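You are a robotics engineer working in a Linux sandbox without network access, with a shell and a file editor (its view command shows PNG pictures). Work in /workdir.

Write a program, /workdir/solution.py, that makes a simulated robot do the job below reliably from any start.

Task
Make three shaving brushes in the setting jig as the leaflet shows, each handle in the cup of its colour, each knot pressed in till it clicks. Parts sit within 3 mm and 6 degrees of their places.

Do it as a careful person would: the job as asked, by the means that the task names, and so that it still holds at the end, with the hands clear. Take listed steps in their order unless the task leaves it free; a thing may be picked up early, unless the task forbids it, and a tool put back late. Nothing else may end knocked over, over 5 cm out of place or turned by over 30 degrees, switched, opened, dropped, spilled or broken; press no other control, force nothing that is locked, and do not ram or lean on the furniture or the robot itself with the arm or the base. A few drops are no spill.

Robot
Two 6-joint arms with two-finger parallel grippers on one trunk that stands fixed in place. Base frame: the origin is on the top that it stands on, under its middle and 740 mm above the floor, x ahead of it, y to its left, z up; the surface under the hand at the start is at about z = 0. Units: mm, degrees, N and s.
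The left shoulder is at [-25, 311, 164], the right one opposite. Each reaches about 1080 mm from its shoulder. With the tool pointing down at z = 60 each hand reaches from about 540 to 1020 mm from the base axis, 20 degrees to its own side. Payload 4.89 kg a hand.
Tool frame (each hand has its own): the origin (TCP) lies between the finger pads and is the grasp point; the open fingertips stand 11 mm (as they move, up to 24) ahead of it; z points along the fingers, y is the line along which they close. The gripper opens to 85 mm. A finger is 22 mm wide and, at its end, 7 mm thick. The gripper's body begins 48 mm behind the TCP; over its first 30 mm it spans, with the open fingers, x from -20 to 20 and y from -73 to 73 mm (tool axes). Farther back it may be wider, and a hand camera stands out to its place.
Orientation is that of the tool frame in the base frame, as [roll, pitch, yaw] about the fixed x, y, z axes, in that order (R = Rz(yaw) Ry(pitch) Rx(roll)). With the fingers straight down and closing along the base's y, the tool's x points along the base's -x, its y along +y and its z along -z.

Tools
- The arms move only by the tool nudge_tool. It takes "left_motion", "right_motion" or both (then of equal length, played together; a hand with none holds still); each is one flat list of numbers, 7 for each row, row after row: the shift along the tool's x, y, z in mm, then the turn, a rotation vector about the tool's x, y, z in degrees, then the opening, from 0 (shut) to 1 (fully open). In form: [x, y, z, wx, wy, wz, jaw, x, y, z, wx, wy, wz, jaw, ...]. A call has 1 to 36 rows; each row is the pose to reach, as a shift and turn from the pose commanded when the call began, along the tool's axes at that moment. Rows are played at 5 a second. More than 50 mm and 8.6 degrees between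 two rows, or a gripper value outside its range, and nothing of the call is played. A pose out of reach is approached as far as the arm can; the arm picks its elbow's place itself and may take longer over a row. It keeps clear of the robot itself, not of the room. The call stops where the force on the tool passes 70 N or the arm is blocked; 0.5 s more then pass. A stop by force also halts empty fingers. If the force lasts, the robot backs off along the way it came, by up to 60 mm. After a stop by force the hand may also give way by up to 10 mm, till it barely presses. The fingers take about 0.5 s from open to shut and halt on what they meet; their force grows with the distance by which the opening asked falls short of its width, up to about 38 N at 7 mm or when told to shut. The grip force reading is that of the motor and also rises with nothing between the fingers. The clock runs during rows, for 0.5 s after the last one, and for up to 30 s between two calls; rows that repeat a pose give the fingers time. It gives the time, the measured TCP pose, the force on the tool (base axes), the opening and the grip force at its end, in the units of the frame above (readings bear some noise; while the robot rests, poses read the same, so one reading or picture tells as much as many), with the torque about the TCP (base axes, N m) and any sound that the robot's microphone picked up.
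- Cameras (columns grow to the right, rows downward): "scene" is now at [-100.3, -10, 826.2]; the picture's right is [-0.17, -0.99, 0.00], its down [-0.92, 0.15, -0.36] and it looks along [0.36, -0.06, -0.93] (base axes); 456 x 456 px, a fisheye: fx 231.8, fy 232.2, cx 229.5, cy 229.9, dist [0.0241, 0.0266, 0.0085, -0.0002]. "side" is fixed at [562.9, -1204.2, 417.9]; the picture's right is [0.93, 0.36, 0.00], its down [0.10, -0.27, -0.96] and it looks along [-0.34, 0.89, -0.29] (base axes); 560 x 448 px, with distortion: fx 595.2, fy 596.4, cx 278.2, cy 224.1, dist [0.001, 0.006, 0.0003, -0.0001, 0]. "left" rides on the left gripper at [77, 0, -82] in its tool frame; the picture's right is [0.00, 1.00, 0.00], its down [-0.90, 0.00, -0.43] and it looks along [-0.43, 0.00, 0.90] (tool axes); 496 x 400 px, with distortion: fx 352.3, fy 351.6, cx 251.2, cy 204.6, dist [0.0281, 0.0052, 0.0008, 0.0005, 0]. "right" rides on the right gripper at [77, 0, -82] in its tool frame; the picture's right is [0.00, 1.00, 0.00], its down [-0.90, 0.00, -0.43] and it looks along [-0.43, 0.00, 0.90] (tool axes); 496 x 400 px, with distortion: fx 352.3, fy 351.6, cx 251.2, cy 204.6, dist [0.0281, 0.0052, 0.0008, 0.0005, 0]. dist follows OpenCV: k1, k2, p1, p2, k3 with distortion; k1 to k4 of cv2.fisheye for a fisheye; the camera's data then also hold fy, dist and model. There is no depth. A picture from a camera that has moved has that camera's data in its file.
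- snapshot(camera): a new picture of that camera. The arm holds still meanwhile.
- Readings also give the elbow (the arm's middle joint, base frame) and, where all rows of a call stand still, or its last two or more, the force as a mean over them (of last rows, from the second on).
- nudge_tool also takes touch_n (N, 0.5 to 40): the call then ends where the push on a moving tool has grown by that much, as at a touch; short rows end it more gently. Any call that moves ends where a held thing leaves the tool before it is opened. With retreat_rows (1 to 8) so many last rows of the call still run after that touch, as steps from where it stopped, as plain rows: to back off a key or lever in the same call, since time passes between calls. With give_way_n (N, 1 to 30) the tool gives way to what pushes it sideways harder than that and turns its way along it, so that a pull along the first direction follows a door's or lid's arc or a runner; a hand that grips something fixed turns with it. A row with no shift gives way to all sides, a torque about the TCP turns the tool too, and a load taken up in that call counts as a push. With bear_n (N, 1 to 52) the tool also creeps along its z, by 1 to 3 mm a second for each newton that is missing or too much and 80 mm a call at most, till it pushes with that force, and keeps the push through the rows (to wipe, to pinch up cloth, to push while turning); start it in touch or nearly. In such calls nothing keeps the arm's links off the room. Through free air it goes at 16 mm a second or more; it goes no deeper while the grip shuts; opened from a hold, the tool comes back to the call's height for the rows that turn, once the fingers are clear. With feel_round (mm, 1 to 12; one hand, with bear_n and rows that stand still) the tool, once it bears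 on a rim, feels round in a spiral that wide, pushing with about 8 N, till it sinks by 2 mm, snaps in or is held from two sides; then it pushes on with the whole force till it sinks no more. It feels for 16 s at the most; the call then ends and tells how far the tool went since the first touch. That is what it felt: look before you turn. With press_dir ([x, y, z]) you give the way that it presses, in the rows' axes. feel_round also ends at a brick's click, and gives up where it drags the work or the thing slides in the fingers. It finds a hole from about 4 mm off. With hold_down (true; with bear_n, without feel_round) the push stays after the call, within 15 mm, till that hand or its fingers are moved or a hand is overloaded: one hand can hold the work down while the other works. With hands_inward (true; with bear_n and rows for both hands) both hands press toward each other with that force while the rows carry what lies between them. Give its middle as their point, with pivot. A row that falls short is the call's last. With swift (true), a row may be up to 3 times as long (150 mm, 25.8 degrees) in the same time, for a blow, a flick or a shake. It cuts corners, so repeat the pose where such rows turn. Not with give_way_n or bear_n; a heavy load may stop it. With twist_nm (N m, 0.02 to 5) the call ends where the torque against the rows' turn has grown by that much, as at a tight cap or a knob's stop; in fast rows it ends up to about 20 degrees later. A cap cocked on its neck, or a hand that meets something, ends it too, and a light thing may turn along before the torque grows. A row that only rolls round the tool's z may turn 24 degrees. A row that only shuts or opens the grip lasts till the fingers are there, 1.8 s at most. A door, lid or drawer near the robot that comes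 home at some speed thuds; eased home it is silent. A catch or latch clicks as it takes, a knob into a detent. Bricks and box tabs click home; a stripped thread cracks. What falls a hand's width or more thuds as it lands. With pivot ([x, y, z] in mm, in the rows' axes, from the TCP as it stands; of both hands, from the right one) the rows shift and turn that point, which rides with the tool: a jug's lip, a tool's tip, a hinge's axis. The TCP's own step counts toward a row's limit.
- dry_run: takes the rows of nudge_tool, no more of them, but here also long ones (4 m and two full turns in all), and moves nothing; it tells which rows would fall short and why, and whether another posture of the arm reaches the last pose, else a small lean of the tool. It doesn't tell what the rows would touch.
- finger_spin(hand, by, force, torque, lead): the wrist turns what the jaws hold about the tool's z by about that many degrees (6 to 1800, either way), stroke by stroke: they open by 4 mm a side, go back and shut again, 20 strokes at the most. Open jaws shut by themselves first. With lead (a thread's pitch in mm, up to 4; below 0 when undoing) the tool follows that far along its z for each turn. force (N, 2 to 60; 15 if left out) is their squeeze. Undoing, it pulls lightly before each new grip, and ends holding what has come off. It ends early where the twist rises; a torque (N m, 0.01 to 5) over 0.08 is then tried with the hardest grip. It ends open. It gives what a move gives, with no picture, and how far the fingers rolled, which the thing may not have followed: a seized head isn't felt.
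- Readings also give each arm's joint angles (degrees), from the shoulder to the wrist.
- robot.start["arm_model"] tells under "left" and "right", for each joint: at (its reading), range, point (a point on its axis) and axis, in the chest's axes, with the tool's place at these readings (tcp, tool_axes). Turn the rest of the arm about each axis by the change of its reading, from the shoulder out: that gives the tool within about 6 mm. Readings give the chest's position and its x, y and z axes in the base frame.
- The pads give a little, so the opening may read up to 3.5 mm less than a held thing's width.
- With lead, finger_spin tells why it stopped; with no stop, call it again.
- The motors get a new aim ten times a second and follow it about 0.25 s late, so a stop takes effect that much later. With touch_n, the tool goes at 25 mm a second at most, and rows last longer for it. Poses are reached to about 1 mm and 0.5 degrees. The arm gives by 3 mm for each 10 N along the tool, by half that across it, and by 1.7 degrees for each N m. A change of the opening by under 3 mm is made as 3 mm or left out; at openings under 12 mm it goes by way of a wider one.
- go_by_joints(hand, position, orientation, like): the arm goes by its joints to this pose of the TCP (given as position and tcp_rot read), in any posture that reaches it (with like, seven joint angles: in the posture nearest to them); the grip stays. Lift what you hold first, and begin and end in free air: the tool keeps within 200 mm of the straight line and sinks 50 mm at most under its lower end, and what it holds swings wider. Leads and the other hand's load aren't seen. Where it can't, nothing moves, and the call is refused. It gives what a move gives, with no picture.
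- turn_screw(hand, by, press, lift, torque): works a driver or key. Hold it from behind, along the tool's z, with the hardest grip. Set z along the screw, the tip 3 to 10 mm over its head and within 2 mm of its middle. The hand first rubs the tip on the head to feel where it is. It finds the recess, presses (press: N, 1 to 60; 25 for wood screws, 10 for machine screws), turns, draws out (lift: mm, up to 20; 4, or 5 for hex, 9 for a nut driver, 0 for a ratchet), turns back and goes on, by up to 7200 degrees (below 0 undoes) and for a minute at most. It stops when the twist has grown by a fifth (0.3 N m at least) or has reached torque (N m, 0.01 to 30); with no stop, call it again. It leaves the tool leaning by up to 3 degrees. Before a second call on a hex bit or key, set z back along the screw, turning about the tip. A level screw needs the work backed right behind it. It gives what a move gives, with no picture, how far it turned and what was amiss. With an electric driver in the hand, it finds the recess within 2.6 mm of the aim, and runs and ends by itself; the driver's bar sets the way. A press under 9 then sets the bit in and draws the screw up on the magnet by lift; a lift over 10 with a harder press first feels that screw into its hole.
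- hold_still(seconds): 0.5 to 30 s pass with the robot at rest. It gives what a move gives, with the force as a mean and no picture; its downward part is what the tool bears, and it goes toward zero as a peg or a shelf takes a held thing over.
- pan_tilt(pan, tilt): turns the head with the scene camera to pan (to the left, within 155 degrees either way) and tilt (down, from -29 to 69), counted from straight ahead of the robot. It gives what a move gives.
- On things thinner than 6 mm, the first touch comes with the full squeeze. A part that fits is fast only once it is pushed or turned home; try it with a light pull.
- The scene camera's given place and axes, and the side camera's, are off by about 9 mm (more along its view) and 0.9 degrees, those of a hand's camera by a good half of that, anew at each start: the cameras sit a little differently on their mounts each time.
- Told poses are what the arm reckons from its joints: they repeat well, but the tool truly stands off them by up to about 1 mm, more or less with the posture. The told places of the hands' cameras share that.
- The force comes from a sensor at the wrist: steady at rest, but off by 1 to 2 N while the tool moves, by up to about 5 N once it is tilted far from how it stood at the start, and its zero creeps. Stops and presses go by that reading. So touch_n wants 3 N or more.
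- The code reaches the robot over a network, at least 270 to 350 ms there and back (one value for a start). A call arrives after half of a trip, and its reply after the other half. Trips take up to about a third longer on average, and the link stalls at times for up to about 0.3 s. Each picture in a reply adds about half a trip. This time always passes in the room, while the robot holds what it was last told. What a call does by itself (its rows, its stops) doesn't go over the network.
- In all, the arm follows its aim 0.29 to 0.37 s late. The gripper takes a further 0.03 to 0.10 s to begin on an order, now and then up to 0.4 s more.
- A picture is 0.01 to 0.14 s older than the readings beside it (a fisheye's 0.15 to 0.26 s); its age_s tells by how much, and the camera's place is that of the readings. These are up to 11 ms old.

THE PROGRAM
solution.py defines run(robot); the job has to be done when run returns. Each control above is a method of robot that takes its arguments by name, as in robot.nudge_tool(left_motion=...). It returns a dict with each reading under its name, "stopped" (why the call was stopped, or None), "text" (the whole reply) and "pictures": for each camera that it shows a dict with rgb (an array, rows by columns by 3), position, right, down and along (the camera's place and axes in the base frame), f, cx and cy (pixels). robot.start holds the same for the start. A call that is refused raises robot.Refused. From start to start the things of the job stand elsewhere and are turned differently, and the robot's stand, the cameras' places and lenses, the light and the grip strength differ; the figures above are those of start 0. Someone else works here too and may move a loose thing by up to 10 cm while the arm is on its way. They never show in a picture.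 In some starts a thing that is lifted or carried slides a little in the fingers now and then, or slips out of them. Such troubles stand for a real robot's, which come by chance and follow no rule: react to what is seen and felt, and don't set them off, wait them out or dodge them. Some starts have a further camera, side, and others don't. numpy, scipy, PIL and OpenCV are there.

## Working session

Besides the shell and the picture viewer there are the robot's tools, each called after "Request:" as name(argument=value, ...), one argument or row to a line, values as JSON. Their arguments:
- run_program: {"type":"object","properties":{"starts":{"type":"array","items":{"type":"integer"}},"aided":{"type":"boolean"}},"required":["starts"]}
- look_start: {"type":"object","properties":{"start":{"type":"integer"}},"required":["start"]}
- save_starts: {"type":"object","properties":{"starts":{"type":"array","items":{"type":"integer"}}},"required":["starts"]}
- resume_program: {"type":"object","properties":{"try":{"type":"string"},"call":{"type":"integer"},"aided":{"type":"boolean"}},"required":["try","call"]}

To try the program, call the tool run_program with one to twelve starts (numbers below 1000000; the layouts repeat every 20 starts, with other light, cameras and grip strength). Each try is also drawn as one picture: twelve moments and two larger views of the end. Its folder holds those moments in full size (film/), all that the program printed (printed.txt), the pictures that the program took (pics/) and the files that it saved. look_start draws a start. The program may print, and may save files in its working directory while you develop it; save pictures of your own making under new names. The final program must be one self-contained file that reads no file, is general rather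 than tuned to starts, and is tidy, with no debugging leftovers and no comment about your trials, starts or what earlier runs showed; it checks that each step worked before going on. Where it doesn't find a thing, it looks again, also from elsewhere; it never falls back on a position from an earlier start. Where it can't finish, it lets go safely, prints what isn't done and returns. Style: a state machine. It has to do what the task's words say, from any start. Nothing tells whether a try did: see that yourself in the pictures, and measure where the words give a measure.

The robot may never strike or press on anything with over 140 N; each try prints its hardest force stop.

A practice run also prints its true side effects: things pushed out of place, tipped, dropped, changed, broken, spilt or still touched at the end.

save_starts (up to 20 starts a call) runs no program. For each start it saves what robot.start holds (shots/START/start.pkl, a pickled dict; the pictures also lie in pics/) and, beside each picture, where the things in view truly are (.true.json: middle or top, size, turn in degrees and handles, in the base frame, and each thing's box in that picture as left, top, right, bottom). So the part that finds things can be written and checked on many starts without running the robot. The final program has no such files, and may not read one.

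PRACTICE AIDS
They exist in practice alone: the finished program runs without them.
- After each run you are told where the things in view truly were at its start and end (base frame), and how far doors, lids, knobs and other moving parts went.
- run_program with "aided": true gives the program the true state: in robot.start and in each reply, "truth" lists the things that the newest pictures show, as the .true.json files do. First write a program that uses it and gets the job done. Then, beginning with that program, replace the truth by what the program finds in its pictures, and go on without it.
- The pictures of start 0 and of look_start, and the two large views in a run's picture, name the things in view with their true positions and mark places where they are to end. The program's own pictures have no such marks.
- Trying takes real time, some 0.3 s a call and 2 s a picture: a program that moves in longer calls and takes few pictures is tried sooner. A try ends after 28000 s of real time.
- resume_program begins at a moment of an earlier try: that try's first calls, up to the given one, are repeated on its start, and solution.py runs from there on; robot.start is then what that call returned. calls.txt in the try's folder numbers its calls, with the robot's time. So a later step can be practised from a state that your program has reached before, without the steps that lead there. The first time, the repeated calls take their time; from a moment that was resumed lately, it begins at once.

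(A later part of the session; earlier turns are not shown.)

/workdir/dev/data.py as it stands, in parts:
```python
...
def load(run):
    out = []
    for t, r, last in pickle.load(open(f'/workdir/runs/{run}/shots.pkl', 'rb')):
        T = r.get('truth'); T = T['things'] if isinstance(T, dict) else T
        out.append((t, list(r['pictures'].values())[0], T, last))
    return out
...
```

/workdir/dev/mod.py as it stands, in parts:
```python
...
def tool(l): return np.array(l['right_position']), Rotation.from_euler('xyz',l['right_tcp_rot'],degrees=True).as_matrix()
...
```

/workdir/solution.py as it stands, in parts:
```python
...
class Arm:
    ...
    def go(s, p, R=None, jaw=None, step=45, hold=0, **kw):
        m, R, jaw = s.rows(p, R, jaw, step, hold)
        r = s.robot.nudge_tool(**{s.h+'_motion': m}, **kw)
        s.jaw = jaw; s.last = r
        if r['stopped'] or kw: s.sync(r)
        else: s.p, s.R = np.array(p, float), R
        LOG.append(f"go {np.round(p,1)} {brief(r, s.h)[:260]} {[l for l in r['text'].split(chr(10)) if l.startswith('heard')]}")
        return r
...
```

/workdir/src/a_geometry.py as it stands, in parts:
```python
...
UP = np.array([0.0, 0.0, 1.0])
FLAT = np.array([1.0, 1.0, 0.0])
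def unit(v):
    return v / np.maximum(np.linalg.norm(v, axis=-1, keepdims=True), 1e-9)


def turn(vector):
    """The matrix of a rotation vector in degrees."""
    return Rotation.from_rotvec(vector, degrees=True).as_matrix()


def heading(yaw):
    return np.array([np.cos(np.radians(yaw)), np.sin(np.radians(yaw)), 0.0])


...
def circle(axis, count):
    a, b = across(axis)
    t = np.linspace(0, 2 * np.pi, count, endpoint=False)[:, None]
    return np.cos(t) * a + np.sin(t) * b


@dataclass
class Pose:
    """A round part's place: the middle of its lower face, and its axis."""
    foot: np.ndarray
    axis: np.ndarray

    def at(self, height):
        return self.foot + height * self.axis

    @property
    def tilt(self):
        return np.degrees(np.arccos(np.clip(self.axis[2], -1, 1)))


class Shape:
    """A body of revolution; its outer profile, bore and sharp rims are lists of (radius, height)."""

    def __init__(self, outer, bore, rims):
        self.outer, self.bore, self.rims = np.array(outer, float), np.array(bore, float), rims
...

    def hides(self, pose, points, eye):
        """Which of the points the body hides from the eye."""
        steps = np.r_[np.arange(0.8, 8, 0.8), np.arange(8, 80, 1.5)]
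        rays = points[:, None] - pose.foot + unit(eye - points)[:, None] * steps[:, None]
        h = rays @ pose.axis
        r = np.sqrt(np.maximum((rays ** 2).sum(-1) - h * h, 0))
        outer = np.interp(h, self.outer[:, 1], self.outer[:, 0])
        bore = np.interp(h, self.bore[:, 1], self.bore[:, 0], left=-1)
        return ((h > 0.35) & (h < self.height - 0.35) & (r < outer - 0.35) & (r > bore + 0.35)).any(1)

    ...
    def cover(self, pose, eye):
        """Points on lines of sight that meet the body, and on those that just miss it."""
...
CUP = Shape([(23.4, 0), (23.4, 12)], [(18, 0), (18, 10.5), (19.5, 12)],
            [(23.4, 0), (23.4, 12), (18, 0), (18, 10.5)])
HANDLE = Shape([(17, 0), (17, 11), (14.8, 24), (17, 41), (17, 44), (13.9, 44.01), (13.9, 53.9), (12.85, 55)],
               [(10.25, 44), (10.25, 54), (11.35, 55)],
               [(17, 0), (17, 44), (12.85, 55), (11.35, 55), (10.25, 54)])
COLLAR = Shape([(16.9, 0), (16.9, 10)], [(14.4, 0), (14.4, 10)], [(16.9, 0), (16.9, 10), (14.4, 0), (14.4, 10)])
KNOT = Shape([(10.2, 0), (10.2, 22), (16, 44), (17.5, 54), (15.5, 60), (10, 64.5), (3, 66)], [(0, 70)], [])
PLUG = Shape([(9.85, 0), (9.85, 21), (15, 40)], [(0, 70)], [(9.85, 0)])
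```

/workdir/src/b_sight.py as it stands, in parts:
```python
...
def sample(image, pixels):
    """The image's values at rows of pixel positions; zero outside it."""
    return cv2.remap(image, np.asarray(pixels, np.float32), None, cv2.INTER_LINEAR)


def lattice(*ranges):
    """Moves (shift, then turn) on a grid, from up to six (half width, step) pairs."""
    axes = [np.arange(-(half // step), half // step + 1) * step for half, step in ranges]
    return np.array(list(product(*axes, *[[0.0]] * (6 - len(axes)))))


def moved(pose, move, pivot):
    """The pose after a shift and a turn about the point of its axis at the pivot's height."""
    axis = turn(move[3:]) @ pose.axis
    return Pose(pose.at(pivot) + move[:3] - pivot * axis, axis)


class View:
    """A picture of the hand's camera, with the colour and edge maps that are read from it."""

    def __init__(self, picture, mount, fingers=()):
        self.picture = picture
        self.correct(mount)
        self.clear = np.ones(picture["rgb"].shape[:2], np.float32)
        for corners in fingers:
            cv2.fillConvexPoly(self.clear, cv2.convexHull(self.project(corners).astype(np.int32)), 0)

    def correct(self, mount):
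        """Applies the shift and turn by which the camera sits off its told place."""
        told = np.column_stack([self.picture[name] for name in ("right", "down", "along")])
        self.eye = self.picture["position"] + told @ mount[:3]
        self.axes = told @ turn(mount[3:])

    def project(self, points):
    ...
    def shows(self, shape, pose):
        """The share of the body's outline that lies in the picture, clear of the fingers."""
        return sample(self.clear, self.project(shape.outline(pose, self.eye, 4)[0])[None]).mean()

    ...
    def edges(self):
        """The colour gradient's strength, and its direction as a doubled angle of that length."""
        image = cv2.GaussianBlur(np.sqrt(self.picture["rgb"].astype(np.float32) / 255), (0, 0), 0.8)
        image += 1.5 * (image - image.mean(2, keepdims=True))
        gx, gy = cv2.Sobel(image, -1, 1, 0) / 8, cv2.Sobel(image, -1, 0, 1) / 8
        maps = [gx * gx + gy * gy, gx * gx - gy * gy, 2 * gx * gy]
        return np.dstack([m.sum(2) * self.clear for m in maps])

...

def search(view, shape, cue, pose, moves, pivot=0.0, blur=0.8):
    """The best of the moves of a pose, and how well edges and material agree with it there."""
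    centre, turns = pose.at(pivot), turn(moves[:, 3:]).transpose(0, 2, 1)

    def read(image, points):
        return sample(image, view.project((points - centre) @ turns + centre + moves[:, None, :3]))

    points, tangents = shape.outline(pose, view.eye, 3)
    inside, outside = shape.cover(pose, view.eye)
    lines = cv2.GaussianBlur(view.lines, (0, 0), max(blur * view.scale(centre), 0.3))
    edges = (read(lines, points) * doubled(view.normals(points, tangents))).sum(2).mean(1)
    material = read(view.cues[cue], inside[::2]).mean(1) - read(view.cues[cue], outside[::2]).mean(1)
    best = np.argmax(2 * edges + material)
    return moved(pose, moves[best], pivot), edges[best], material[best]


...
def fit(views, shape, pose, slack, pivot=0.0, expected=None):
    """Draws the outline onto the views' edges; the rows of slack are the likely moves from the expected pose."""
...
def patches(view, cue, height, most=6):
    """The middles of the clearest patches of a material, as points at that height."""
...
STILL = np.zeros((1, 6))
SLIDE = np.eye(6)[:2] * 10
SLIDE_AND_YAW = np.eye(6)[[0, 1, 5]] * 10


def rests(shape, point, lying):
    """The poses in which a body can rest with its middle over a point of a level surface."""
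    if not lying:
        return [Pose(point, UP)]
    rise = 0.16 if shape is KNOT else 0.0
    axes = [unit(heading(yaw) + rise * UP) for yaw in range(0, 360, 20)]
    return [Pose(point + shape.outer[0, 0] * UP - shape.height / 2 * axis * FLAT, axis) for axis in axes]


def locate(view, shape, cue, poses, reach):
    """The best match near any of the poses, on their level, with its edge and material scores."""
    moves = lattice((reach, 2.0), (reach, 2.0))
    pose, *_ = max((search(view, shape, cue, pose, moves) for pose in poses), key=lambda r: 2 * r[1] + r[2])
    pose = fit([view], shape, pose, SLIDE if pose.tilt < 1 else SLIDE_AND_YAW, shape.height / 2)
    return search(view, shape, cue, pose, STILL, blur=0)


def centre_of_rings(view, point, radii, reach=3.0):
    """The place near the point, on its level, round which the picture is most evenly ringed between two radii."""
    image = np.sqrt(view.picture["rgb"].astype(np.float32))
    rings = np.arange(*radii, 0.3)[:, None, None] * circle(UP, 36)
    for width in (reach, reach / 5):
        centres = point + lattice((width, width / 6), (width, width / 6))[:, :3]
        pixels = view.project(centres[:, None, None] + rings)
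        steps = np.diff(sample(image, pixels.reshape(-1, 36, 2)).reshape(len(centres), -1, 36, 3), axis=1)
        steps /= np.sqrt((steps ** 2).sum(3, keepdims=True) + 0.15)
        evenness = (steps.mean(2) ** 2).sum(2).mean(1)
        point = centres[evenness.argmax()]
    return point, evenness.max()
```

```bash
cd /workdir/src && python - <<'E'
s=open('b_sight.py').read()
s=s.replace('''def search(view, shape, cue, pose, moves, pivot=0.0, blur=0.8):
    """The best of the moves of a pose, and how well edges and material agree with it there."""''','''@dataclass
class Match:
    """A pose, and how well the picture's edges and the material's colour agree with it."""
    pose: Pose
    edges: float
    material: float

    @property
    def score(self):
        return 2 * self.edges + self.material


def best(matches):
    return max(matches, key=lambda match: match.score, default=None)


def search(view, shape, cue, pose, moves, pivot=0.0, blur=0.8):
    """The best match among the moves of a pose."""''')
s=s.replace('''    best = np.argmax(2 * edges + material)
    return moved(pose, moves[best], pivot), edges[best], material[best]
''','''    k = np.argmax(2 * edges + material)
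    return Match(moved(pose, moves[k], pivot), edges[k], material[k])


def rate(view, shape, cue, pose):
    return search(view, shape, cue, pose, np.zeros((1, 6)), blur=0)
''')
i=s.index('STILL = '); j=s.index('def rests')
s=s[:i]+'''SLIDE = np.eye(6)[:2] * 10
SHIFT = np.eye(6)[:3] * 10
SLIDE_AND_YAW = np.eye(6)[[0, 1, 5]] * 10
FREE = np.eye(6) * 10


'''+s[j:]
i=s.index('    """The best match near any'); j=s.index('def centre_of_rings')
s=s[:i]+'''    """The best match near any of the poses, on their level."""
    moves = lattice((reach, 2.0), (reach, 2.0))
    pose = best(search(view, shape, cue, pose, moves) for pose in poses).pose
    return rate(view, shape, cue, fit([view], shape, pose, SLIDE if pose.tilt < 1 else SLIDE_AND_YAW, shape.height / 2))


'''+s[j:]
s=s.replace('''    def __init__(self, picture, mount, fingers=()):
        self.picture = picture
        self.correct(mount)
        self.clear = np.ones(picture["rgb"].shape[:2], np.float32)
        for corners in fingers:
            cv2.fillConvexPoly(self.clear, cv2.convexHull(self.project(corners).astype(np.int32)), 0)
''','''    def __init__(self, picture, mount, screens=()):
        """Screens are clouds of points, such as a finger's corners, behind which nothing is looked for."""
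        self.picture = picture
        self.correct(mount)
        self.clear = np.ones(picture["rgb"].shape[:2], np.float32)
        for points in screens:
            cv2.fillConvexPoly(self.clear, cv2.convexHull(self.project(points).astype(np.int32)), 0)
''')
open('b_sight.py','w').write(s)
s=open('a_geometry.py').read()
s=s.replace('''    @property
    def tilt(self):
        return np.degrees(np.arccos(np.clip(self.axis[2], -1, 1)))
''','''    def out_of(self, position, rotation):
        """In the base frame, if this pose is given in the frame at that position and rotation."""
        return Pose(position + rotation @ self.foot, rotation @ self.axis)

    def into(self, position, rotation):
        return Pose((self.foot - position) @ rotation, self.axis @ rotation)

    @property
    def tilt(self):
        return angle(self.axis, UP)
''')
s=s.replace('''def heading(yaw):''','''def angle(a, b):
    return np.degrees(np.arccos(np.clip(a @ b, -1, 1)))


def swing(a, b):
    """The least rotation that takes direction a to direction b."""
    return turn(unit(np.cross(a, b)) * angle(a, b))


def turn_between(first, second):
    """The rotation vector from one rotation to another, in the first one's axes."""
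    return Rotation.from_matrix(first.T @ second).as_rotvec(degrees=True)


def apart(a, b):
    """The distance between points as seen from above."""
    return np.linalg.norm((a - b)[..., :2], axis=-1)


def level(point, height):
    return point * FLAT + height * UP


def yaw_of(direction):
    return np.degrees(np.arctan2(direction[1], direction[0]))


def heading(yaw):''')
s=s.replace('''    def hides(self''','''    def surface(self, pose):
        """Points spread over the body's outside."""
        heights = np.linspace(0, self.height, int(self.height / 8) + 2)
        radii = np.interp(heights, self.outer[:, 1], self.outer[:, 0])
        rings = [pose.at(h) + r * circle(pose.axis, 16) for r, h in zip(radii, heights)]
        return np.vstack([*rings, pose.foot, pose.at(self.height)])

    def hides(self''')
open('a_geometry.py','w').write(s)
E
cat > c_hand.py <<'E'


DOWN = np.diag([-1.0, 1.0, -1.0])
CAMERA = np.array([77.0, 0.0, -82.0])
SIGHT = unit(np.array([-0.43, 0.0, 0.9]))
WIDE, OPEN, HELD = 85.0, 52.0, 34.0
BODY = [((-20, -73, -78), (20, 73, -48)), ((45, -25, -112), (102, 25, -70)),
        ((-62, -35, -118), (-20, 35, -72)), ((-45, -45, -260), (45, 45, -78))]


class Trouble(Exception):
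    """Something went otherwise than planned."""


def attitude(yaw, lean=0.0, roll=0.0):
    """The tool pointing down, with the wrist leaning toward the heading and the camera on the other side."""
    return turn(yaw * UP) @ turn([roll, 0, 0]) @ turn([0, lean, 0]) @ DOWN


def finger_boxes(least, most):
    """Boxes, in the tool frame, that hold the fingers at any opening between the two."""
    tip = np.interp(least, [0, 34, 64, 85], [24, 23, 18, 11])
    return [((-11, side * least / 2, -60), (11, side * (most / 2 + width), tip - back))
            for side in (-1, 1) for width, back in ((8, 0), (13, 10), (38, 42))]


def corners(box):
    return np.array(list(product(*zip(*box))), float)


def clearance(boxes, position, rotation, points):
    """The least distance from the points to boxes that ride with the tool."""
    boxes = np.array(boxes, float)
    local = (points - position) @ rotation
    beyond = np.abs(local[:, None] - boxes.mean(1)) - np.abs(boxes[:, 1] - boxes[:, 0]) / 2
    return np.linalg.norm(np.maximum(beyond, 0), axis=2).min()


def lowest(boxes, position, rotation):
    return min((position + corners(box) @ rotation.T)[:, 2].min() for box in boxes)


class Hand:
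    """One arm, moved to poses in the base frame, and the camera that rides on it."""

    def __init__(self, robot, side):
        start = robot.start
        self.robot, self.side = robot, side
        self.read(start)
        self.aim, self.aim_rotation, self.opening = self.position, self.rotation, min(self.gap, WIDE)
        self.base = (start["chest position"] + np.array(start["arm_model"][side]["point"][0]) @ start["chest axes"]) * FLAT
        self.mount = np.zeros(6)
        self.clicks = 0

    def read(self, reply):
        self.position = np.array(reply[f"{self.side}_position"], float)
        self.rotation = Rotation.from_euler("xyz", reply[f"{self.side}_tcp_rot"], degrees=True).as_matrix()
        self.force = np.array(reply[f"{self.side}_ft_force"], float)
        self.gap = reply[f"{self.side}_finger_gap"]

    def rows(self, position, rotation, pace):
        shift = (position - self.aim) @ self.aim_rotation
        spin = turn_between(self.aim_rotation, rotation)
        count = int(max(np.linalg.norm(shift) / pace, np.linalg.norm(spin) / 7) + 1)
        return [[*shift * k / count, *spin * k / count, self.opening / WIDE] for k in range(1, count + 1)]

    def motion(self, rows):
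        return {f"{self.side}_motion": [float(x) for row in rows for x in row]}

    def reaches(self, position, rotation):
        rows = self.rows(position, rotation, 45)
        return self.robot.dry_run(**self.motion(rows[-1:]))["text"].startswith("every row")

    def move(self, position=None, rotation=None, opening=None, pace=45.0, rest=1, **options):
        """Goes straight to the pose at that many millimetres a row; tells whether a touch ended the move."""
        position = self.aim if position is None else position
        rotation = self.aim_rotation if rotation is None else rotation
        self.opening = self.opening if opening is None else opening
        while True:
            rows = self.rows(position, rotation, pace)
            rows += rows[-1:] * rest
            reply = self.robot.nudge_tool(**self.motion(rows[:36]), **options)
            self.read(reply)
            self.clicks += "heard: snap" in reply["text"]
            if reply["stopped"]:
                self.aim, self.aim_rotation = self.position, self.rotation
                if "as much as was asked" in reply["stopped"]:
                    return True
                raise Trouble(reply["stopped"])
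            last = np.array(rows[:36][-1])
            self.aim, self.aim_rotation = self.aim + self.aim_rotation @ last[:3], self.aim_rotation @ turn(last[3:6])
            if len(rows) <= 36:
                break
        if np.linalg.norm(self.force) < 4:
            self.follow_readings()
        return False

    def follow_readings(self):
        """Keeps the reckoned aim from drifting off the measured pose; a move that fell far short is a trouble."""
        short = np.linalg.norm(self.position - self.aim)
        share = 0.3 if short < 3 else 1.0
        self.aim = self.aim + share * (self.position - self.aim)
        self.aim_rotation = self.aim_rotation @ turn(share * turn_between(self.aim_rotation, self.rotation))
        if short > 10:
            raise Trouble(f"the arm fell {short:.0f} mm short")

    def rise_to(self, height, **options):
        if height > self.aim[2] + 1:
            self.move(level(self.aim, height), **options)

    def look(self, screens=()):
        picture = self.robot.snapshot(camera=self.side)["pictures"][self.side]
        fingers = [self.position + corners(box) @ self.rotation.T for box in finger_boxes(self.gap, self.gap)]
        return View(picture, self.mount, [*fingers, *screens])

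    def look_at(self, point, distance, rotation, screens=()):
        self.move(point - rotation @ (CAMERA + distance * SIGHT), rotation)
        return self.look(screens)
E
cat > d_job.py <<'E'


@dataclass(frozen=True)
class Kind:
    """A sort of part: where on its axis it is gripped, and over the cup's floor, where it sits and what it must clear."""
    name: str
    shape: Shape
    cue: str
    grip: float
    seat: float
    rim: float


@dataclass(eq=False)
class Thing:
    kind: Kind
    pose: Pose
    score: float = 0.0

    @property
    def middle(self):
        return self.pose.at(self.kind.shape.height / 2)

    @property
    def surface(self):
        return self.kind.shape.surface(self.pose)


# The leaflet: the handles go into the cups of their colours, then the collars on the necks, then these knots in.
RECIPE = {"black": "white", "red": "brown", "green": "black"}
BRISTLES = {"white": (-0.45, -0.06, -0.08), "brown": (-1.35, 0.23, 0.14), "black": (-1.7, -0.1, -0.23)}
HANDLES = {colour: Kind(f"{colour} handle", HANDLE, colour, 43, 0, 12) for colour in RECIPE}
BRASS = Kind("collar", COLLAR, "brass", 5, 44, 55)
KNOTS = {colour: Kind(f"{colour} knot", KNOT, "bristle", 57, 44, 55) for colour in BRISTLES}
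STEPS = ([(cup, HANDLES[cup]) for cup in RECIPE] + [(cup, BRASS) for cup in RECIPE]
         + [(cup, KNOTS[RECIPE[cup]]) for cup in RECIPE])

PLATE = 12.0        # thickness of the jig's plate and of the knots' rack
STAND_OFF = 52.0    # how far beside the row of cups a part is carried and measured
GOOD = 1.3          # the score from which a match is believed
STATIONS = [(285, 0), (285, 230), (285, -230), (300, 115), (300, -115), (270, 345), (270, -345), (200, 480), (200, -480)]
TRIAL_SHIFTS = [(0, 0), (0, 0), (1.2, 0), (-1.2, 0), (0, 1.2), (0, -1.2), (2.4, 0), (-2.4, 0)]


def knot_kind(view, pose):
    """The knot whose bristles are nearest in colour to those seen at the pose."""
    tint = np.median(sample(view.tints, view.project(KNOT.cover(pose, view.eye)[0])[None])[0], axis=0)
    return KNOTS[min(BRISTLES, key=lambda colour: np.linalg.norm((tint - BRISTLES[colour]) * [0.4, 1, 1]))]


def things_in(view, kinds, floor):
    """The parts of these kinds that stand or lie in full view."""
    found = []
    for kind in {kind.cue: kind for kind in kinds}.values():
        shape = kind.shape
        for spot in patches(view, kind.cue, floor + shape.height / 2):
            match = locate(view, shape, kind.cue, rests(shape, level(spot, floor), lying=False), 20)
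            if match.score < GOOD + 0.5:
                match = best([match, locate(view, shape, kind.cue, rests(shape, level(spot, floor), lying=True), 20)])
            if match.score > GOOD and view.shows(shape, match.pose) > 0.85:
                found.append(Thing(knot_kind(view, match.pose) if shape is KNOT else kind, match.pose, match.score))
    return found


def distinct(things):
    """Of things that were seen at the same place, the best matches."""
    kept = []
    for thing in sorted(things, key=lambda thing: -thing.score):
        if all(apart(thing.middle, other.middle) > 26 for other in kept):
            kept.append(thing)
    return kept


def slab(points, ends, sides, height):
    """Points on the top of a plate that reaches so far past the ends and sides of a row of points."""
    a, b = max(combinations(points, 2), key=lambda pair: apart(*pair))
    along = unit((b - a) * FLAT)
    lengths = np.linspace(-ends, apart(a, b) + ends, 40)[:, None, None]
    widths = np.linspace(-sides, sides, 11)[:, None]
    return (level(a, height) + lengths * along + widths * np.cross(UP, along)).reshape(-1, 3)


class Job:
    """The state machine. Each state is a method that returns the next state."""

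    def __init__(self, robot):
        self.hand, self.other_hand = Hand(robot, "right"), Hand(robot, "left")
        self.refused = robot.Refused
        self.todo = list(STEPS)
        self.undone = []
        self.placed = {}
        self.cups = {}
        self.loose = []
        self.first_seen = []
        self.thing = None
        self.load = None
        self.fetches = self.trials = self.troubles = 0

    def run(self):
        state = self.make_room
        while state:
            try:
                state = state()
            except (Trouble, self.refused) as trouble:
                print(f"{state.__name__}: {trouble}")
                self.troubles += 1
                if state == self.finish:
                    break
                state = self.recover if self.troubles < 30 else self.finish
        for cup, kind in self.undone + self.todo:
            print(f"Not done: the {kind.name} of the brush in the {cup} cup")

    # ------------------------------------------------------------------ what is known of the bench

    @property
    def jig(self):
        return np.mean(list(self.cups.values()), axis=0)

    @property
    def floor(self):
        return self.jig[2] - PLATE

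    @property
    def yaw(self):
        """The heading across the row of cups, away from the arm."""
        a, b = max(combinations(self.cups.values(), 2), key=lambda pair: apart(*pair))
        normal = np.cross(UP, b - a)
        return yaw_of(normal * np.sign(normal @ (self.jig - self.hand.base)))

    def obstacles(self):
        """Points on everything that is known to stand on the board, but for the part in work."""
        clouds = [slab(self.cups.values(), 48, 40, self.jig[2])]
        clouds += [CUP.surface(Pose(foot, UP)) for foot in self.cups.values()]
        clouds += [thing.surface for thing in [*self.placed.values(), *self.loose] if thing is not self.thing]
        rack = [foot for kind, foot in self.first_seen if kind.shape is KNOT]
        if len(rack) > 1:
            clouds.append(slab(rack, 30, 23, self.floor + PLATE))
        return np.vstack(clouds)

    def fits(self, position, rotation, obstacles, margin):
        """Whether the hand has room at the pose to open and shut, keeps off the leaflet behind the board, and gets there."""
        boxes = finger_boxes(HELD, OPEN) + BODY
        wrist = position - 250 * rotation[:, 2]
        return (lowest(boxes, position, rotation) > self.floor + 1
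                and (wrist - self.jig) @ heading(self.yaw) < max(170, (position - self.jig) @ heading(self.yaw) + 1)
                and all(clearance(boxes, position - back * rotation[:, 2], rotation, obstacles) > margin
                        for back in (0, 20, 45))
                and self.hand.reaches(position, rotation))

    def cruise(self, stops, rotation, height):
        """Goes over the stops at the lowest level, from that height up, at which the hand and its load are clear."""
        hand, obstacles = self.hand, self.obstacles()
        boxes = finger_boxes(min(hand.gap, hand.opening + HELD), hand.gap) + BODY
        if self.load:
            points = self.thing.kind.shape.surface(self.load)
            boxes.append((points.min(0), points.max(0)))
        spin, route = turn_between(hand.aim_rotation, rotation), [hand.aim, *stops]
        poses = [(a + k * (b - a), hand.aim_rotation @ turn(spin * min(leg + k, 1)))
                 for leg, (a, b) in enumerate(zip(route, stops))
                 for k in np.linspace(0, 1, int(max(apart(a, b), np.linalg.norm(spin)) / 15) + 2)]
        margin, pace = (8, 25) if self.load else (15, 45)
        while any(lowest(boxes, level(p, height), r) < self.floor + PLATE + margin
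                  or clearance(boxes, level(p, height), r, obstacles) < margin for p, r in poses):
            height += 6
        hand.rise_to(height, pace=pace, rest=0)
        for stop in stops:
            hand.move(level(stop, height), rotation, pace=pace, rest=0)

    def go_to(self, position, rotation):
        self.cruise([position], rotation, max(self.hand.aim[2], position[2]))
        self.hand.move(position, rotation, pace=25)

    def check_grip(self):
        if abs(self.hand.gap - HELD) > 4.5:
            raise Trouble(f"the {self.thing.kind.name} is not in the grip")

    # ------------------------------------------------------------------ states: getting ready

    def make_room(self):
        for hand in (self.other_hand, self.hand):
            hand.rise_to(330)
        self.other_hand.move(self.other_hand.base + [360, -220, 330], attitude(0))
        self.hand.move(opening=WIDE)
        return self.find_jig

    def find_jig(self):
        cups = {}
        for x, y in STATIONS:
            view = self.hand.look_at(self.hand.base + [x, y, 0], 360, attitude(0, 20))
            for colour in RECIPE.keys() - cups.keys():
                match = best(locate(view, CUP, colour, [Pose(level(spot, z), UP)], 24)
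                             for z in (0, 20, 40) for spot in patches(view, colour, z))
                if match and match.edges > 0.6 and match.score > GOOD:
                    cups[colour] = match.pose.foot
            if len(cups) == len(RECIPE):
                self.sighted = cups
                return self.calibrate
        print("The jig is not to be found")
        return self.finish

    def calibrate(self):
        """Looks at the cups from all sides, and solves for their places and for how the camera sits on the hand."""
        feet = np.array(list(self.sighted.values()))
        middle = feet.mean(0) + CUP.height * UP
        views = [self.hand.look_at(middle, distance, attitude(*angles)) for distance, *angles in
                 [(250, 0, 25, 0), (250, 65, 0, 0), (250, 0, 10, 20), (210, 0, 0, 0), (250, 0, 10, -20), (250, -65, 0, 0)]]
        mount = np.zeros(6)
        for reach, depths in ((21, (0.92, 0.96, 1, 1.04, 1.08)), (3, (1,))):
            sightings = []
            for view, (k, cue) in product(views, enumerate(self.sighted)):
                moves = lattice((reach, 1.5), (reach, 1.5))
                pose = best(search(view, CUP, cue, Pose(view.eye + (feet[k] - view.eye) * depth, UP), moves)
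                            for depth in depths).pose
                match = rate(view, CUP, cue, fit([view], CUP, pose, SHIFT))
                if match.edges > 0.5:
                    sightings.append((view, k, view.project(match.pose.at(10))))
            if len(sightings) < 12:
                raise Trouble("the cups are not seen well")

            def misses(x):
                for view in views:
                    view.correct(x[:6])
                pixels = [view.project(np.r_[x[6 + 2 * k:8 + 2 * k], x[12] + 10]) - seen for view, k, seen in sightings]
                return np.r_[np.ravel(pixels), x[:3] / 20, x[3:6] / 2]

            x = least_squares(misses, np.r_[mount, feet[:, :2].ravel(), feet[:, 2].mean()], loss="soft_l1").x
            mount, feet = x[:6], np.column_stack([x[6:12].reshape(3, 2), np.full(3, x[12])])
            error = np.median(np.abs(misses(x)))
        if error > 1.0:
            raise Trouble("the views of the cups do not agree")
        self.hand.mount, self.cups = mount, dict(zip(self.sighted, feet))
        return self.survey

    # ------------------------------------------------------------------ states: fetching a part

    def survey(self):
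        """Looks over the board, from one station after another, until every part that is still needed is seen."""
        hand, wanted = self.hand, [kind for _, kind in self.todo]
        hand.rise_to(self.floor + 190)
        hand.move(opening=WIDE)
        stations = [hand.base + [x, y, self.floor] for x, y in STATIONS]
        stations[:3] = sorted(stations[:3], key=lambda station: apart(station, hand.aim))
        self.loose, self.thing = [], None
        for station in stations:
            view = hand.look_at(station, 350, attitude(0, 20), [thing.surface for thing in self.placed.values()])
            self.loose = distinct(self.loose + things_in(view, wanted, self.floor))
            seen = [thing.kind for thing in self.loose]
            if all(seen.count(kind) >= wanted.count(kind) for kind in wanted):
                break
        self.first_seen = self.first_seen or [(thing.kind, thing.pose.foot) for thing in self.loose]
        return self.choose

    def choose(self):
        if not self.todo:
            return self.inspect
        cup, kind = self.todo[0]
        self.fetches += 1
        if self.fetches > 10:
            self.undone += [step for step in self.todo if step[0] == cup]
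            self.todo, self.fetches = [step for step in self.todo if step[0] != cup], 0
            return self.choose
        things = [thing for thing in self.loose if thing.kind == kind]
        if not things:
            self.fetches += 2
            return self.survey
        self.thing = max(things, key=lambda thing: thing.score)
        return self.approach

    def approach(self):
        """Looks at the part from two places close above it; goes on once it is found where it was seen before."""
        hand, thing = self.hand, self.thing
        shape, cue = thing.kind.shape, thing.kind.cue
        near = np.vstack([self.obstacles(), thing.surface])
        height = max(near[apart(near, thing.middle) < 130][:, 2].max() + 50, self.floor + 110)
        outward = (thing.middle - hand.base) * FLAT
        over = level(hand.base + unit(outward) * max(np.linalg.norm(outward), 255), height)
        aside = np.cross(UP, unit(outward))
        hand.move(opening=OPEN + 12)
        views = []
        for position in (over + 55 * aside * np.sign(aside @ (hand.aim - over)) + 25 * UP, over):
            self.go_to(position, attitude(self.yaw))
            views.append(hand.look())
        pose = locate(views[0], shape, cue, [thing.pose], 10).pose
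        sight = np.r_[unit(views[0].eye - thing.middle), 0, 0, 0]
        moves = (np.arange(-14, 25, 2.0)[:, None, None] * sight + lattice((1, 1), (1, 1))).reshape(-1, 6)
        pose = fit(views, shape, search(views[1], shape, cue, pose, moves).pose, FREE, shape.height / 2)
        if pose.tilt < 10 and abs(pose.foot[2] - self.floor) < 6:
            pose = locate(views[1], shape, cue, [Pose(level(pose.at(shape.height / 2), self.floor), UP)], 2).pose
        if min(rate(view, shape, cue, pose).score for view in views) < GOOD - 0.2:
            print(f"The {thing.kind.name} is no longer where it was seen")
            return self.survey
        before, thing.pose = thing.middle, pose
        return self.grasp if np.linalg.norm(thing.middle - before) < 6 else self.choose

    def plan_grasp(self):
        """The pose that closes the fingers across the part with the tool as nearly along its axis as there is room for."""
        pose, kind, obstacles = self.thing.pose, self.thing.kind, self.obstacles()
        support = max(self.floor, self.thing.surface[:, 2].min())
        yaws = [*(self.yaw + np.arange(-120, 121, 15)), yaw_of(pose.axis), yaw_of(-pose.axis)]
        options = []
        for yaw, lean in product(yaws, (0, 8, -8, 16, 25, 35, 45)):
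            rotation, turned = attitude(yaw, lean), angle(heading(yaw), heading(self.yaw))
            if abs(rotation[:, 1] @ pose.axis) > 0.15 or turned > 135:
                continue
            grip = pose.at(kind.grip)
            least = max((support + 1.5 - lowest(finger_boxes(HELD, HELD), grip, rotation)) / -rotation[2, 2], 0)
            for back, margin in product((least, least + 5, least + 10), (6, 1.5)):
                if back < 21:
                    cost = angle(-rotation[:, 2], pose.axis) + turned / 30 + (back - least) + 2 * (6 - margin)
                    options.append((cost, grip - back * rotation[:, 2], rotation, margin))
        for _, position, rotation, margin in sorted(options, key=lambda option: option[0]):
            if self.fits(position, rotation, obstacles, margin):
                return position, rotation
        raise Trouble(f"there is no room to take the {kind.name}")

    def grasp(self):
        hand, thing = self.hand, self.thing
        shape, cue = thing.kind.shape, thing.kind.cue
        position, rotation = self.plan_grasp()
        hand.move(opening=OPEN)
        self.go_to(position - 45 * rotation[:, 2], rotation)
        if hand.move(position, pace=4, touch_n=6):
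            if np.linalg.norm(hand.position - position) > 6:
                raise Trouble(f"the fingers met something on their way to the {thing.kind.name}")
            hand.move(hand.position - 3 * rotation[:, 2])
        match = locate(hand.look(), shape, cue, [thing.pose], 4)
        if match.score < GOOD - 0.3 or apart(match.pose.foot, thing.pose.foot) > 4:
            raise Trouble(f"the {thing.kind.name} is not between the fingers")
        hand.move(opening=0, rest=3)
        self.load = thing.pose.into(hand.position, hand.rotation)
        self.load.foot[1] -= self.load.at(thing.kind.grip)[1]
        self.check_grip()
        self.trials = 0
        return self.carry if angle(self.load.axis, -UP) < 10 else self.set_down

    def set_down(self):
        """Stands the load on a free place to take it anew; if the grip does not allow that, lays it along the jig."""
        hand, shape, obstacles = self.hand, self.thing.kind.shape, self.obstacles()
        lying = angle(self.load.axis, -UP) > 55
        known = np.float32([foot[:2] for foot in [*self.cups.values(), *dict(enumerate(self.first_seen)).values()][:3]]
                           + [foot[:2] for _, foot in self.first_seen])
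        board = cv2.convexHull(known)
        spots = [spot for spot in level(self.jig, self.floor) + lattice((300, 15), (300, 15))[:, :3]
                 if cv2.pointPolygonTest(board, tuple(spot[:2]), True) > -25]
        spots.sort(key=lambda spot: apart(spot, hand.aim) / 10 - min(apart(obstacles, spot).min(), 75))
        yaws = sorted((self.yaw + 90, self.yaw - 90), key=lambda yaw: np.linalg.norm(turn_between(hand.rotation, attitude(yaw))))
        for spot, yaw in product(spots[:40], yaws):
            held = attitude(yaw) @ self.load.axis
            rest = max(rests(shape, spot, lying), key=lambda pose: pose.axis @ held)
            rotation = swing(held, rest.axis) @ attitude(yaw)
            position = rest.foot - rotation @ self.load.foot
            if self.fits(position + 2 * UP, rotation, obstacles, 8):
                break
        else:
            raise Trouble("there is no free place to set the part down")
        self.cruise([position], rotation, max(hand.aim[2], position[2]) + 20)
        hand.move(position + 20 * UP, pace=25)
        hand.move(position - 10 * UP, pace=2.5, touch_n=5)
        self.let_go()
        self.thing.pose = rest
        return self.choose

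    def let_go(self):
        hand = self.hand
        hand.move(hand.position, opening=OPEN, rest=2)
        self.load = None
        hand.move(hand.aim - 65 * hand.rotation[:, 2], pace=20)

    # ------------------------------------------------------------------ states: fitting a part

    def hold_at(self, foot):
        """The tool's pose that has the load upright with its foot at that point."""
        rotation = attitude(self.yaw)
        if angle(self.load.axis, -UP) > 1.5:
            rotation = swing(rotation @ self.load.axis, UP) @ rotation
        return foot - rotation @ self.load.foot, rotation

    def carry(self):
        """Takes the load low along the jig, not over it, to a place beside its cup."""
        hand, (cup, kind) = self.hand, self.todo[0]
        position, rotation = self.hold_at(self.cups[cup] + (kind.rim + 12) * UP + STAND_OFF * heading(self.yaw))
        row = heading(self.yaw + 90)
        abreast = np.clip((hand.aim - self.jig) @ row, -130, 130)
        self.cruise([position + (abreast - (position - self.jig) @ row) * row, position], rotation, hand.aim[2] + 18)
        hand.move(position, rotation, pace=20)
        return self.aim

    def aim(self):
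        """Measures, in one picture, how the load sits in the fingers and where it has to go."""
        hand, (cup, kind) = self.hand, self.todo[0]
        self.check_grip()
        view = hand.look()
        if kind.shape is KNOT:
            shape, moves, slack = PLUG, lattice((0, 1), (1.5, 1.5), (1.5, 1.5), (15, 1.5), (9, 1.5)), [0.7, 0.7, 1, 6, 4]
        else:
            shape, slack = kind.shape, [0.7, 0.5, 5, 2, 3]
            moves = lattice((1.5, 1.5), (0, 1), (12, 1.5), (3, 3), (9, 3)) + [0, 0, 6, 0, 0, 0]
        to_base = np.kron(np.eye(2), hand.rotation.T)
        expected = self.load.out_of(hand.position, hand.rotation)
        pose = search(view, shape, kind.cue, expected, moves @ to_base, kind.grip).pose
        pose = fit([view], shape, pose, np.eye(5, 6) * np.c_[slack] @ to_base, kind.grip, expected)
        if rate(view, shape, kind.cue, pose).edges < 0.35:
            raise Trouble(f"the {kind.name} is not seen in the fingers")
        self.load = pose.into(hand.position, hand.rotation)
        if kind.shape is HANDLE:
            match = locate(view, CUP, cup, [Pose(self.cups[cup], UP)], 4)
            self.target, seen = match.pose.foot, match.edges > 0.45
        else:
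            top, evenness = centre_of_rings(view, self.placed[cup, HANDLES[cup]].pose.at(54.5), (9.3, 14.5))
            self.target, seen = level(top, self.cups[cup][2]), evenness > 0.15
        if not seen:
            raise Trouble(f"the place for the {kind.name} is not seen")
        return self.insert

    def insert(self):
        """Lowers the load till it touches; if that is on the rim and not on the seat, backs off to aim again."""
        hand, (cup, kind) = self.hand, self.todo[0]
        shift = turn(self.yaw * UP) @ [*TRIAL_SHIFTS[self.trials], 0]
        position, rotation = self.hold_at(self.target + shift)
        hand.move(position + (kind.rim + 12) * UP, rotation, pace=15, rest=0)
        hand.move(position + (kind.rim + 7) * UP, pace=5)
        if apart(hand.position, position) > 0.7:
            hand.move(position + (kind.rim + 6) * UP, pace=5)
        hand.clicks = 0
        touched = hand.move(position + (kind.seat - 6) * UP, pace=2, touch_n=5)
        self.check_grip()
        if touched and hand.position[2] - position[2] - kind.seat < (4.5 if kind.shape is KNOT else 3):
            return self.press if kind.shape is KNOT else self.release
        return self.back_off

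    def back_off(self):
        hand, (cup, kind) = self.hand, self.todo[0]
        position, rotation = self.hold_at(self.cups[cup] + (kind.rim + 12) * UP + STAND_OFF * heading(self.yaw))
        hand.move(level(hand.aim, position[2]), pace=4)
        hand.move(position, rotation, pace=15)
        self.trials += 1
        return self.aim if self.trials < len(TRIAL_SHIFTS) else self.set_down

    def press(self):
        hand = self.hand
        for _ in range(8):
            if hand.clicks or hand.force[2] > 38:
                break
            hand.move(hand.aim - 2 * UP, rest=2)
        hand.move(level(hand.aim, hand.position[2]), pace=4)
        return self.release if hand.clicks else self.back_off

    def release(self):
        self.let_go()
        return self.check

    def in_place(self, view, cup, kind):
        """The part as it sits in its place in the jig, or None."""
        pose = Pose(self.cups[cup] + kind.seat * UP, UP)
        match = search(view, kind.shape, kind.cue, pose, lattice((2, 0.5), (2, 0.5)), blur=0.3)
        return Thing(kind, match.pose) if match.score > GOOD - 0.3 and match.material > 0.03 else None

    def check(self):
        step = self.todo[0]
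        seated = self.in_place(self.hand.look(), *step)
        if not seated:
            raise Trouble(f"the {step[1].name} is not seen in its place")
        self.loose.remove(self.thing)
        self.placed[self.todo.pop(0)] = seated
        self.thing, self.fetches = None, 0
        return self.choose

    # ------------------------------------------------------------------ states: troubles and the end

    def recover(self):
        hand = self.hand
        if self.load and hand.gap > 8:
            return self.set_down
        self.load = None
        hand.move(hand.aim - 30 * hand.rotation[:, 2], pace=15)
        return self.survey if self.cups else self.make_room

    def inspect(self):
        return self.finish

    def finish(self):
        self.hand.rise_to(300)
        return None


def run(robot):
    Job(robot).run()
E
cat > z_dev.py <<'E'


# ---------------------------------------------------------------- development only
import pickle, traceback, time
def run(robot):
    LOG, SHOTS = [], []
    job = Job(robot)
    class Proxy:
        Refused = robot.Refused; start = robot.start
        def nudge_tool(s, **k):
            r = robot.nudge_tool(**k); h = 'right' if 'right_motion' in k else 'left'; s.t = r['time_s']
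            LOG.append(f"  t={r['time_s']} n={len(k[h+'_motion'])//7} p={r[h+'_position']} r={r[h+'_tcp_rot']} F={r[h+'_ft_force']} gap={r[h+'_finger_gap']} {(r['stopped'] or '')[-60:]} {[l for l in r['text'].split(chr(10)) if l.startswith('heard')] or ''}")
            return r
        def dry_run(s, **k):
            r = robot.dry_run(**k); LOG.append('  dry ' + r['text'][:60].replace('\n', ' ')); return r
        def snapshot(s, **k):
            r = robot.snapshot(**k); h = job.hand
            SHOTS.append(dict(state=cur[0], pic=r['pictures']['right'], truth=r.get('truth'), position=h.position, rotation=h.rotation, gap=h.gap, mount=h.mount, cups=dict(job.cups), todo=len(job.todo), t=s.t,
                              thing=job.thing and (job.thing.kind.name, job.thing.pose.foot, job.thing.pose.axis), load=job.load and (job.load.foot, job.load.axis)))
            LOG.append(f'  SNAP {len(SHOTS)-1}'); return r
    job.hand.robot = job.other_hand.robot = Proxy(); cur = ['']
    def wrap(name):
        f = getattr(job, name)
        def g():
            cur[0] = name; LOG.append(f'{name} {job.todo and (job.todo[0][0], job.todo[0][1].name)}')
            try:
                nxt = HOOKS.get(name, lambda j, f: f())(job, f)
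            except Trouble as e:
                LOG.append(f'TROUBLE {e}'); raise
            if name == 'calibrate': LOG.append(f'= mount {np.round(job.hand.mount,1)} cups {np.round(list(job.cups.values()),1).tolist()}')
            if name == 'survey': LOG.append('= ' + '; '.join(f'{t.kind.name} {np.round(t.middle).tolist()} {t.pose.tilt:.0f} {t.score:.2f}' for t in job.loose))
            if name == 'approach' and job.thing: LOG.append(f'= {np.round(job.thing.pose.foot,1)} {np.round(job.thing.pose.axis,2)}')
            if name in ('grasp', 'aim') and job.load: LOG.append(f'= load {np.round(job.load.foot,1)} {np.round(job.load.axis*57.3,1)[:2]} ' + (f'target {np.round(job.target,1)}' if name == 'aim' else ''))
            if name == 'insert':
                h = job.hand.position[2] - job.hold_at(job.target)[0][2] - job.todo[0][1].seat; LOG.append(f'= depth {h:.1f}')
                if nxt.__name__ == 'back_off': print('retry', job.todo[0][1].name, round(h, 1))
            if name == 'set_down': print('set_down', job.todo[0][1].name)
            return nxt
        g.__name__ = name; setattr(job, name, g)
    for name in STATES: hasattr(job, name) and wrap(name)
    try:
        job.run()
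    except Exception:
        traceback.print_exc(); print(traceback.format_exc()[-600:])
    finally:
        open('log.txt', 'w').write('\n'.join(LOG)); pickle.dump(SHOTS, open('shots.pkl', 'wb'))
STATES = 'make_room find_jig calibrate survey choose approach grasp set_down carry aim insert back_off press release check recover inspect finish'.split()
HOOKS = {}
E
cat > ../mk.sh <<'E'
#!/bin/bash
# ./mk.sh [dev [hookfile]] builds solution.py
cd /workdir; cat src/a_geometry.py src/b_sight.py src/c_hand.py src/d_job.py > solution.py
[ "$1" = dev ] && cat src/z_dev.py $2 >> solution.py
python -m py_compile solution.py
E
../mk.sh dev
```

```text
(no output)
```

Request:
run_program(
  starts=[14],
  aided=true,
)

```text
start 14: the program ran to its end; ended at 512 s after 320 calls; force stops 0; side effects: none; picture: runs/009_start14/film.png
truly, at the start (base frame, mm): black handle middle [390.0, -180.0, 37.0], turned -90.0 degrees; brass collar middle [250.0, -105.0, 14.0], turned -90.0 degrees; red handle middle [250.0, -180.0, 37.0], turned -90.0 degrees; brass collar middle [320.0, -105.0, 14.0], turned -90.0 degrees; green handle middle [320.0, -180.0, 37.0], turned -90.0 degrees; brass collar middle [390.0, -105.0, 14.0], turned -90.0 degrees; white bristle knot middle [320.0, -595.0, 42.0], turned -90.0 degrees; brown bristle knot middle [390.0, -595.0, 42.0], turned -90.0 degrees; black bristle knot middle [250.0, -595.0, 42.0], turned -90.0 degrees; blue work t-shirt middle [107.0, -1003.0, 44.0], its own corners (two of the hem, then the upper outer ends) [[116.0, -1097.0, 3.0], [89.0, -993.0, 2.0], [236.0, -1084.0, 12.0], [48.0, -1072.0, 1.0]], the middle of its top edge [140.0, -893.0, 5.0], 12% lying open
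truly, at the end (base frame, mm): black handle middle [309.0, -300.0, 49.0], turned -92.0 degrees; brass collar middle [309.0, -460.0, 70.0], turned -89.0 degrees; red handle middle [309.0, -380.0, 49.0], turned -91.0 degrees; brass collar middle [309.0, -380.0, 70.0], turned -90.0 degrees; green handle middle [309.0, -460.0, 49.0], turned -92.0 degrees; brass collar middle [309.0, -300.0, 70.0], turned -91.0 degrees; white bristle knot middle [309.0, -300.0, 98.0], turned -90.0 degrees; brown bristle knot middle [309.0, -380.0, 98.0], turned -90.0 degrees; black bristle knot middle [309.0, -460.0, 98.0], turned -90.0 degrees; setting jig middle [310.0, -380.0, 21.0], turned -90.0 degrees; shaving brush kit board middle [335.0, -380.0, 11.0], turned -90.0 degrees; leaflet middle [610.0, -406.0, 133.0], turned -89.0 degrees
The red handle is no longer where it was seen
retry red handle 3.7
retry collar 11.8
retry white knot 10.4
retry black knot 10.0
```

```bash
cd /workdir && grep -v "^  \|^choose\|^release\|^check\|^carry" runs/009_start14/log.txt | grep "^=\|TROUBLE\|^aim" | cut -c1-330; grep -A8 "^insert" runs/009_start14/log.txt | grep -B4 "depth 1[01]" | cut -c1-150
```

```text
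= mount [ 1.3  0.3 -4.4 -0.8 -0.3 -0.2] cups [[309.2, -296.9, 20.4], [309.5, -378.3, 20.4], [309.1, -459.7, 20.4]]
= red handle [247.0, -178.0, 36.0] 0 2.70; green handle [319.0, -178.0, 36.0] 0 2.61; collar [390.0, -103.0, 13.0] 0 2.61; collar [319.0, -103.0, 13.0] 0 2.54; black knot [247.0, -596.0, 41.0] 0 2.49; collar [248.0, -102.0, 13.0] 0 2.44; brown knot [389.0, -596.0, 41.0] 0 2.36; black handle [390.0, -179.0, 36.0] 0 2.28; white kn
= [ 389.4 -178.2    8.4] [0. 0. 1.]
= load [ 0.4  0.1 43.3] [-0.1 -0.1] 
aim ('black', 'black handle')
= load [ 0.5  1.8 41.5] [-0.6 -1.8] target [ 308.6 -297.5   20.4]
= depth 2.0
= [ 247.3 -178.1    8.4] [0. 0. 1.]
= red handle [208.0, -239.0, 36.0] 0 2.64; green handle [319.0, -178.0, 36.0] 0 2.63; collar [390.0, -103.0, 13.0] 0 2.58; collar [319.0, -103.0, 13.0] 0 2.56; collar [248.0, -102.0, 13.0] 0 2.48; brown knot [389.0, -596.0, 41.0] 0 2.46; black knot [247.0, -596.0, 41.0] 0 2.44; white knot [319.0, -596.0, 41.0] 0 1.91
= [ 210.2 -238.8    8.4] [0. 0. 1.]
= load [ 0.   0.1 43.7] [ 0.1 -0.1] 
aim ('red', 'red handle')
= load [ 0.6  2.2 40.7] [-0.9 -2.8] target [ 308.  -377.4   20.4]
= depth 3.7
aim ('red', 'red handle')
= load [-0.   1.9 41.3] [-0.5 -1.8] target [ 308.  -377.6   20.4]
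= depth 2.6
= [ 319.3 -178.1    8.4] [0. 0. 1.]
= load [-0.3 -0.1 43.6] [-0.1  0.1] 
aim ('green', 'green handle')
= load [ 1.   2.  41.8] [-1.9 -2.2] target [ 308.4 -457.5   20.4]
= depth 2.5
= [ 389.4 -103.1    8.4] [0. 0. 1.]
= load [ 0.1  0.  24.4] [ 0. -0.] 
aim ('black', 'collar')
= load [ 0.1  1.9 22.4] [ 1.1 -1.3] target [ 308.  -296.8   20.4]
= depth 2.5
= [ 319.2 -103.2    8.4] [0. 0. 1.]
= load [ 0.6 -0.  24.4] [-0.1  0. ] 
aim ('red', 'collar')
= load [ 0.7  1.6 21.5] [ 0.5 -0.9] target [ 307.4 -377.7   20.4]
= depth 2.9
= [ 249.4 -103.4    8.4] [0. 0. 1.]
= load [ 0.2  0.  25.3] [ 0.1 -0.1] 
aim ('green', 'collar')
= load [-0.2  0.5 24.3] [ 3.1 -2.4] target [ 307.6 -457.7   20.4]
= depth 11.8
aim ('green', 'collar')
= load [ 0.2  1.7 22.9] [ 1.7 -2. ] target [ 307.8 -457.7   20.4]
= depth 2.5
= [ 315.8 -593.1   14.4] [0.02 0.01 1.  ]
= [ 319.1 -593.2    8.4] [0. 0. 1.]
= [ 318.9 -593.2    8.4] [0. 0. 1.]
= load [ 0.5 -0.1 57.6] [-0.1  0.1] 
aim ('black', 'white knot')
= load [-0.2  0.7 56.6] [0.5 0.6] target [ 307.5 -297.2   20.4]
= depth 10.4
aim ('black', 'white knot')
= load [ 0.2  0.9 55.8] [-0.   1.2] target [ 307.5 -297.3   20.4]
= depth 3.3
= [ 389.7 -592.5    8.4] [0. 0. 1.]
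= load [ 0.3  0.  57.6] [ 0.1 -0. ] 
aim ('red', 'brown knot')
= load [ 0.4  0.7 56.8] [-0.   0.9] target [ 307.3 -377.6   20.4]
= depth 2.0
= [ 249.4 -592.9    8.4] [0. 0. 1.]
= load [ 0.2 -0.  57.2] [0. 0.] 
aim ('green', 'black knot')
= load [-0.1  1.2 56.2] [0.1 0.3] target [ 307.3 -457.5   20.4]
= depth 10.0
aim ('green', 'black knot')
= load [ 0.6  1.1 55.7] [-0.4  0.7] target [ 307.4 -457.7   20.4]
= depth 2.7
insert ('green', 'collar')
  t=310.4 n=4 p=[308.4, -457.6, 111.9] r=[-177.6, -3.1, -180.0] F=[0.5, 0.3, 0.1] gap=33.6  
  t=312.1 n=3 p=[308.6, -457.5, 106.8] r=[-177.6, -3.1, -180.0] F=[-0.3, 0.7, 0.0] gap=33.6  
  t=314.1 n=14 p=[308.9, -457.6, 100.5] r=[-177.6, -3.1, -180.0] F=[-0.3, 0.5, 1.2] gap=33.6 ose now lies on the row's line, as far along as the tool 
= depth 11.8
--
insert ('black', 'white knot')
  t=378.8 n=4 p=[307.2, -297.7, 143.2] r=[-180.0, -0.1, 179.9] F=[-0.3, 0.3, -0.2] gap=35.7  
  t=380.2 n=2 p=[307.2, -297.8, 138.9] r=[-180.0, -0.1, 179.9] F=[-0.4, 0.3, 0.0] gap=35.7  
  t=382.3 n=13 p=[307.6, -298.0, 131.4] r=[-180.0, -0.1, 179.9] F=[0.0, 0.2, -0.1] gap=35.7 ose now lies on the row's line, as far along as the tool g
= depth 10.4
--
insert ('green', 'black knot')
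  t=482.5 n=4 p=[306.9, -458.7, 143.3] r=[-179.9, -0.1, 180.0] F=[-0.3, 0.3, -0.1] gap=35.7  
  t=483.9 n=2 p=[307.2, -458.7, 138.6] r=[-179.9, 0.0, 180.0] F=[-0.2, 0.2, 0.3] gap=35.7  
  t=486.1 n=14 p=[307.5, -458.9, 130.6] r=[-179.9, 0.0, 180.0] F=[-0.2, 0.2, -0.5] gap=35.7 ose now lies on the row's line, as far along as the tool g
= depth 10.0
```

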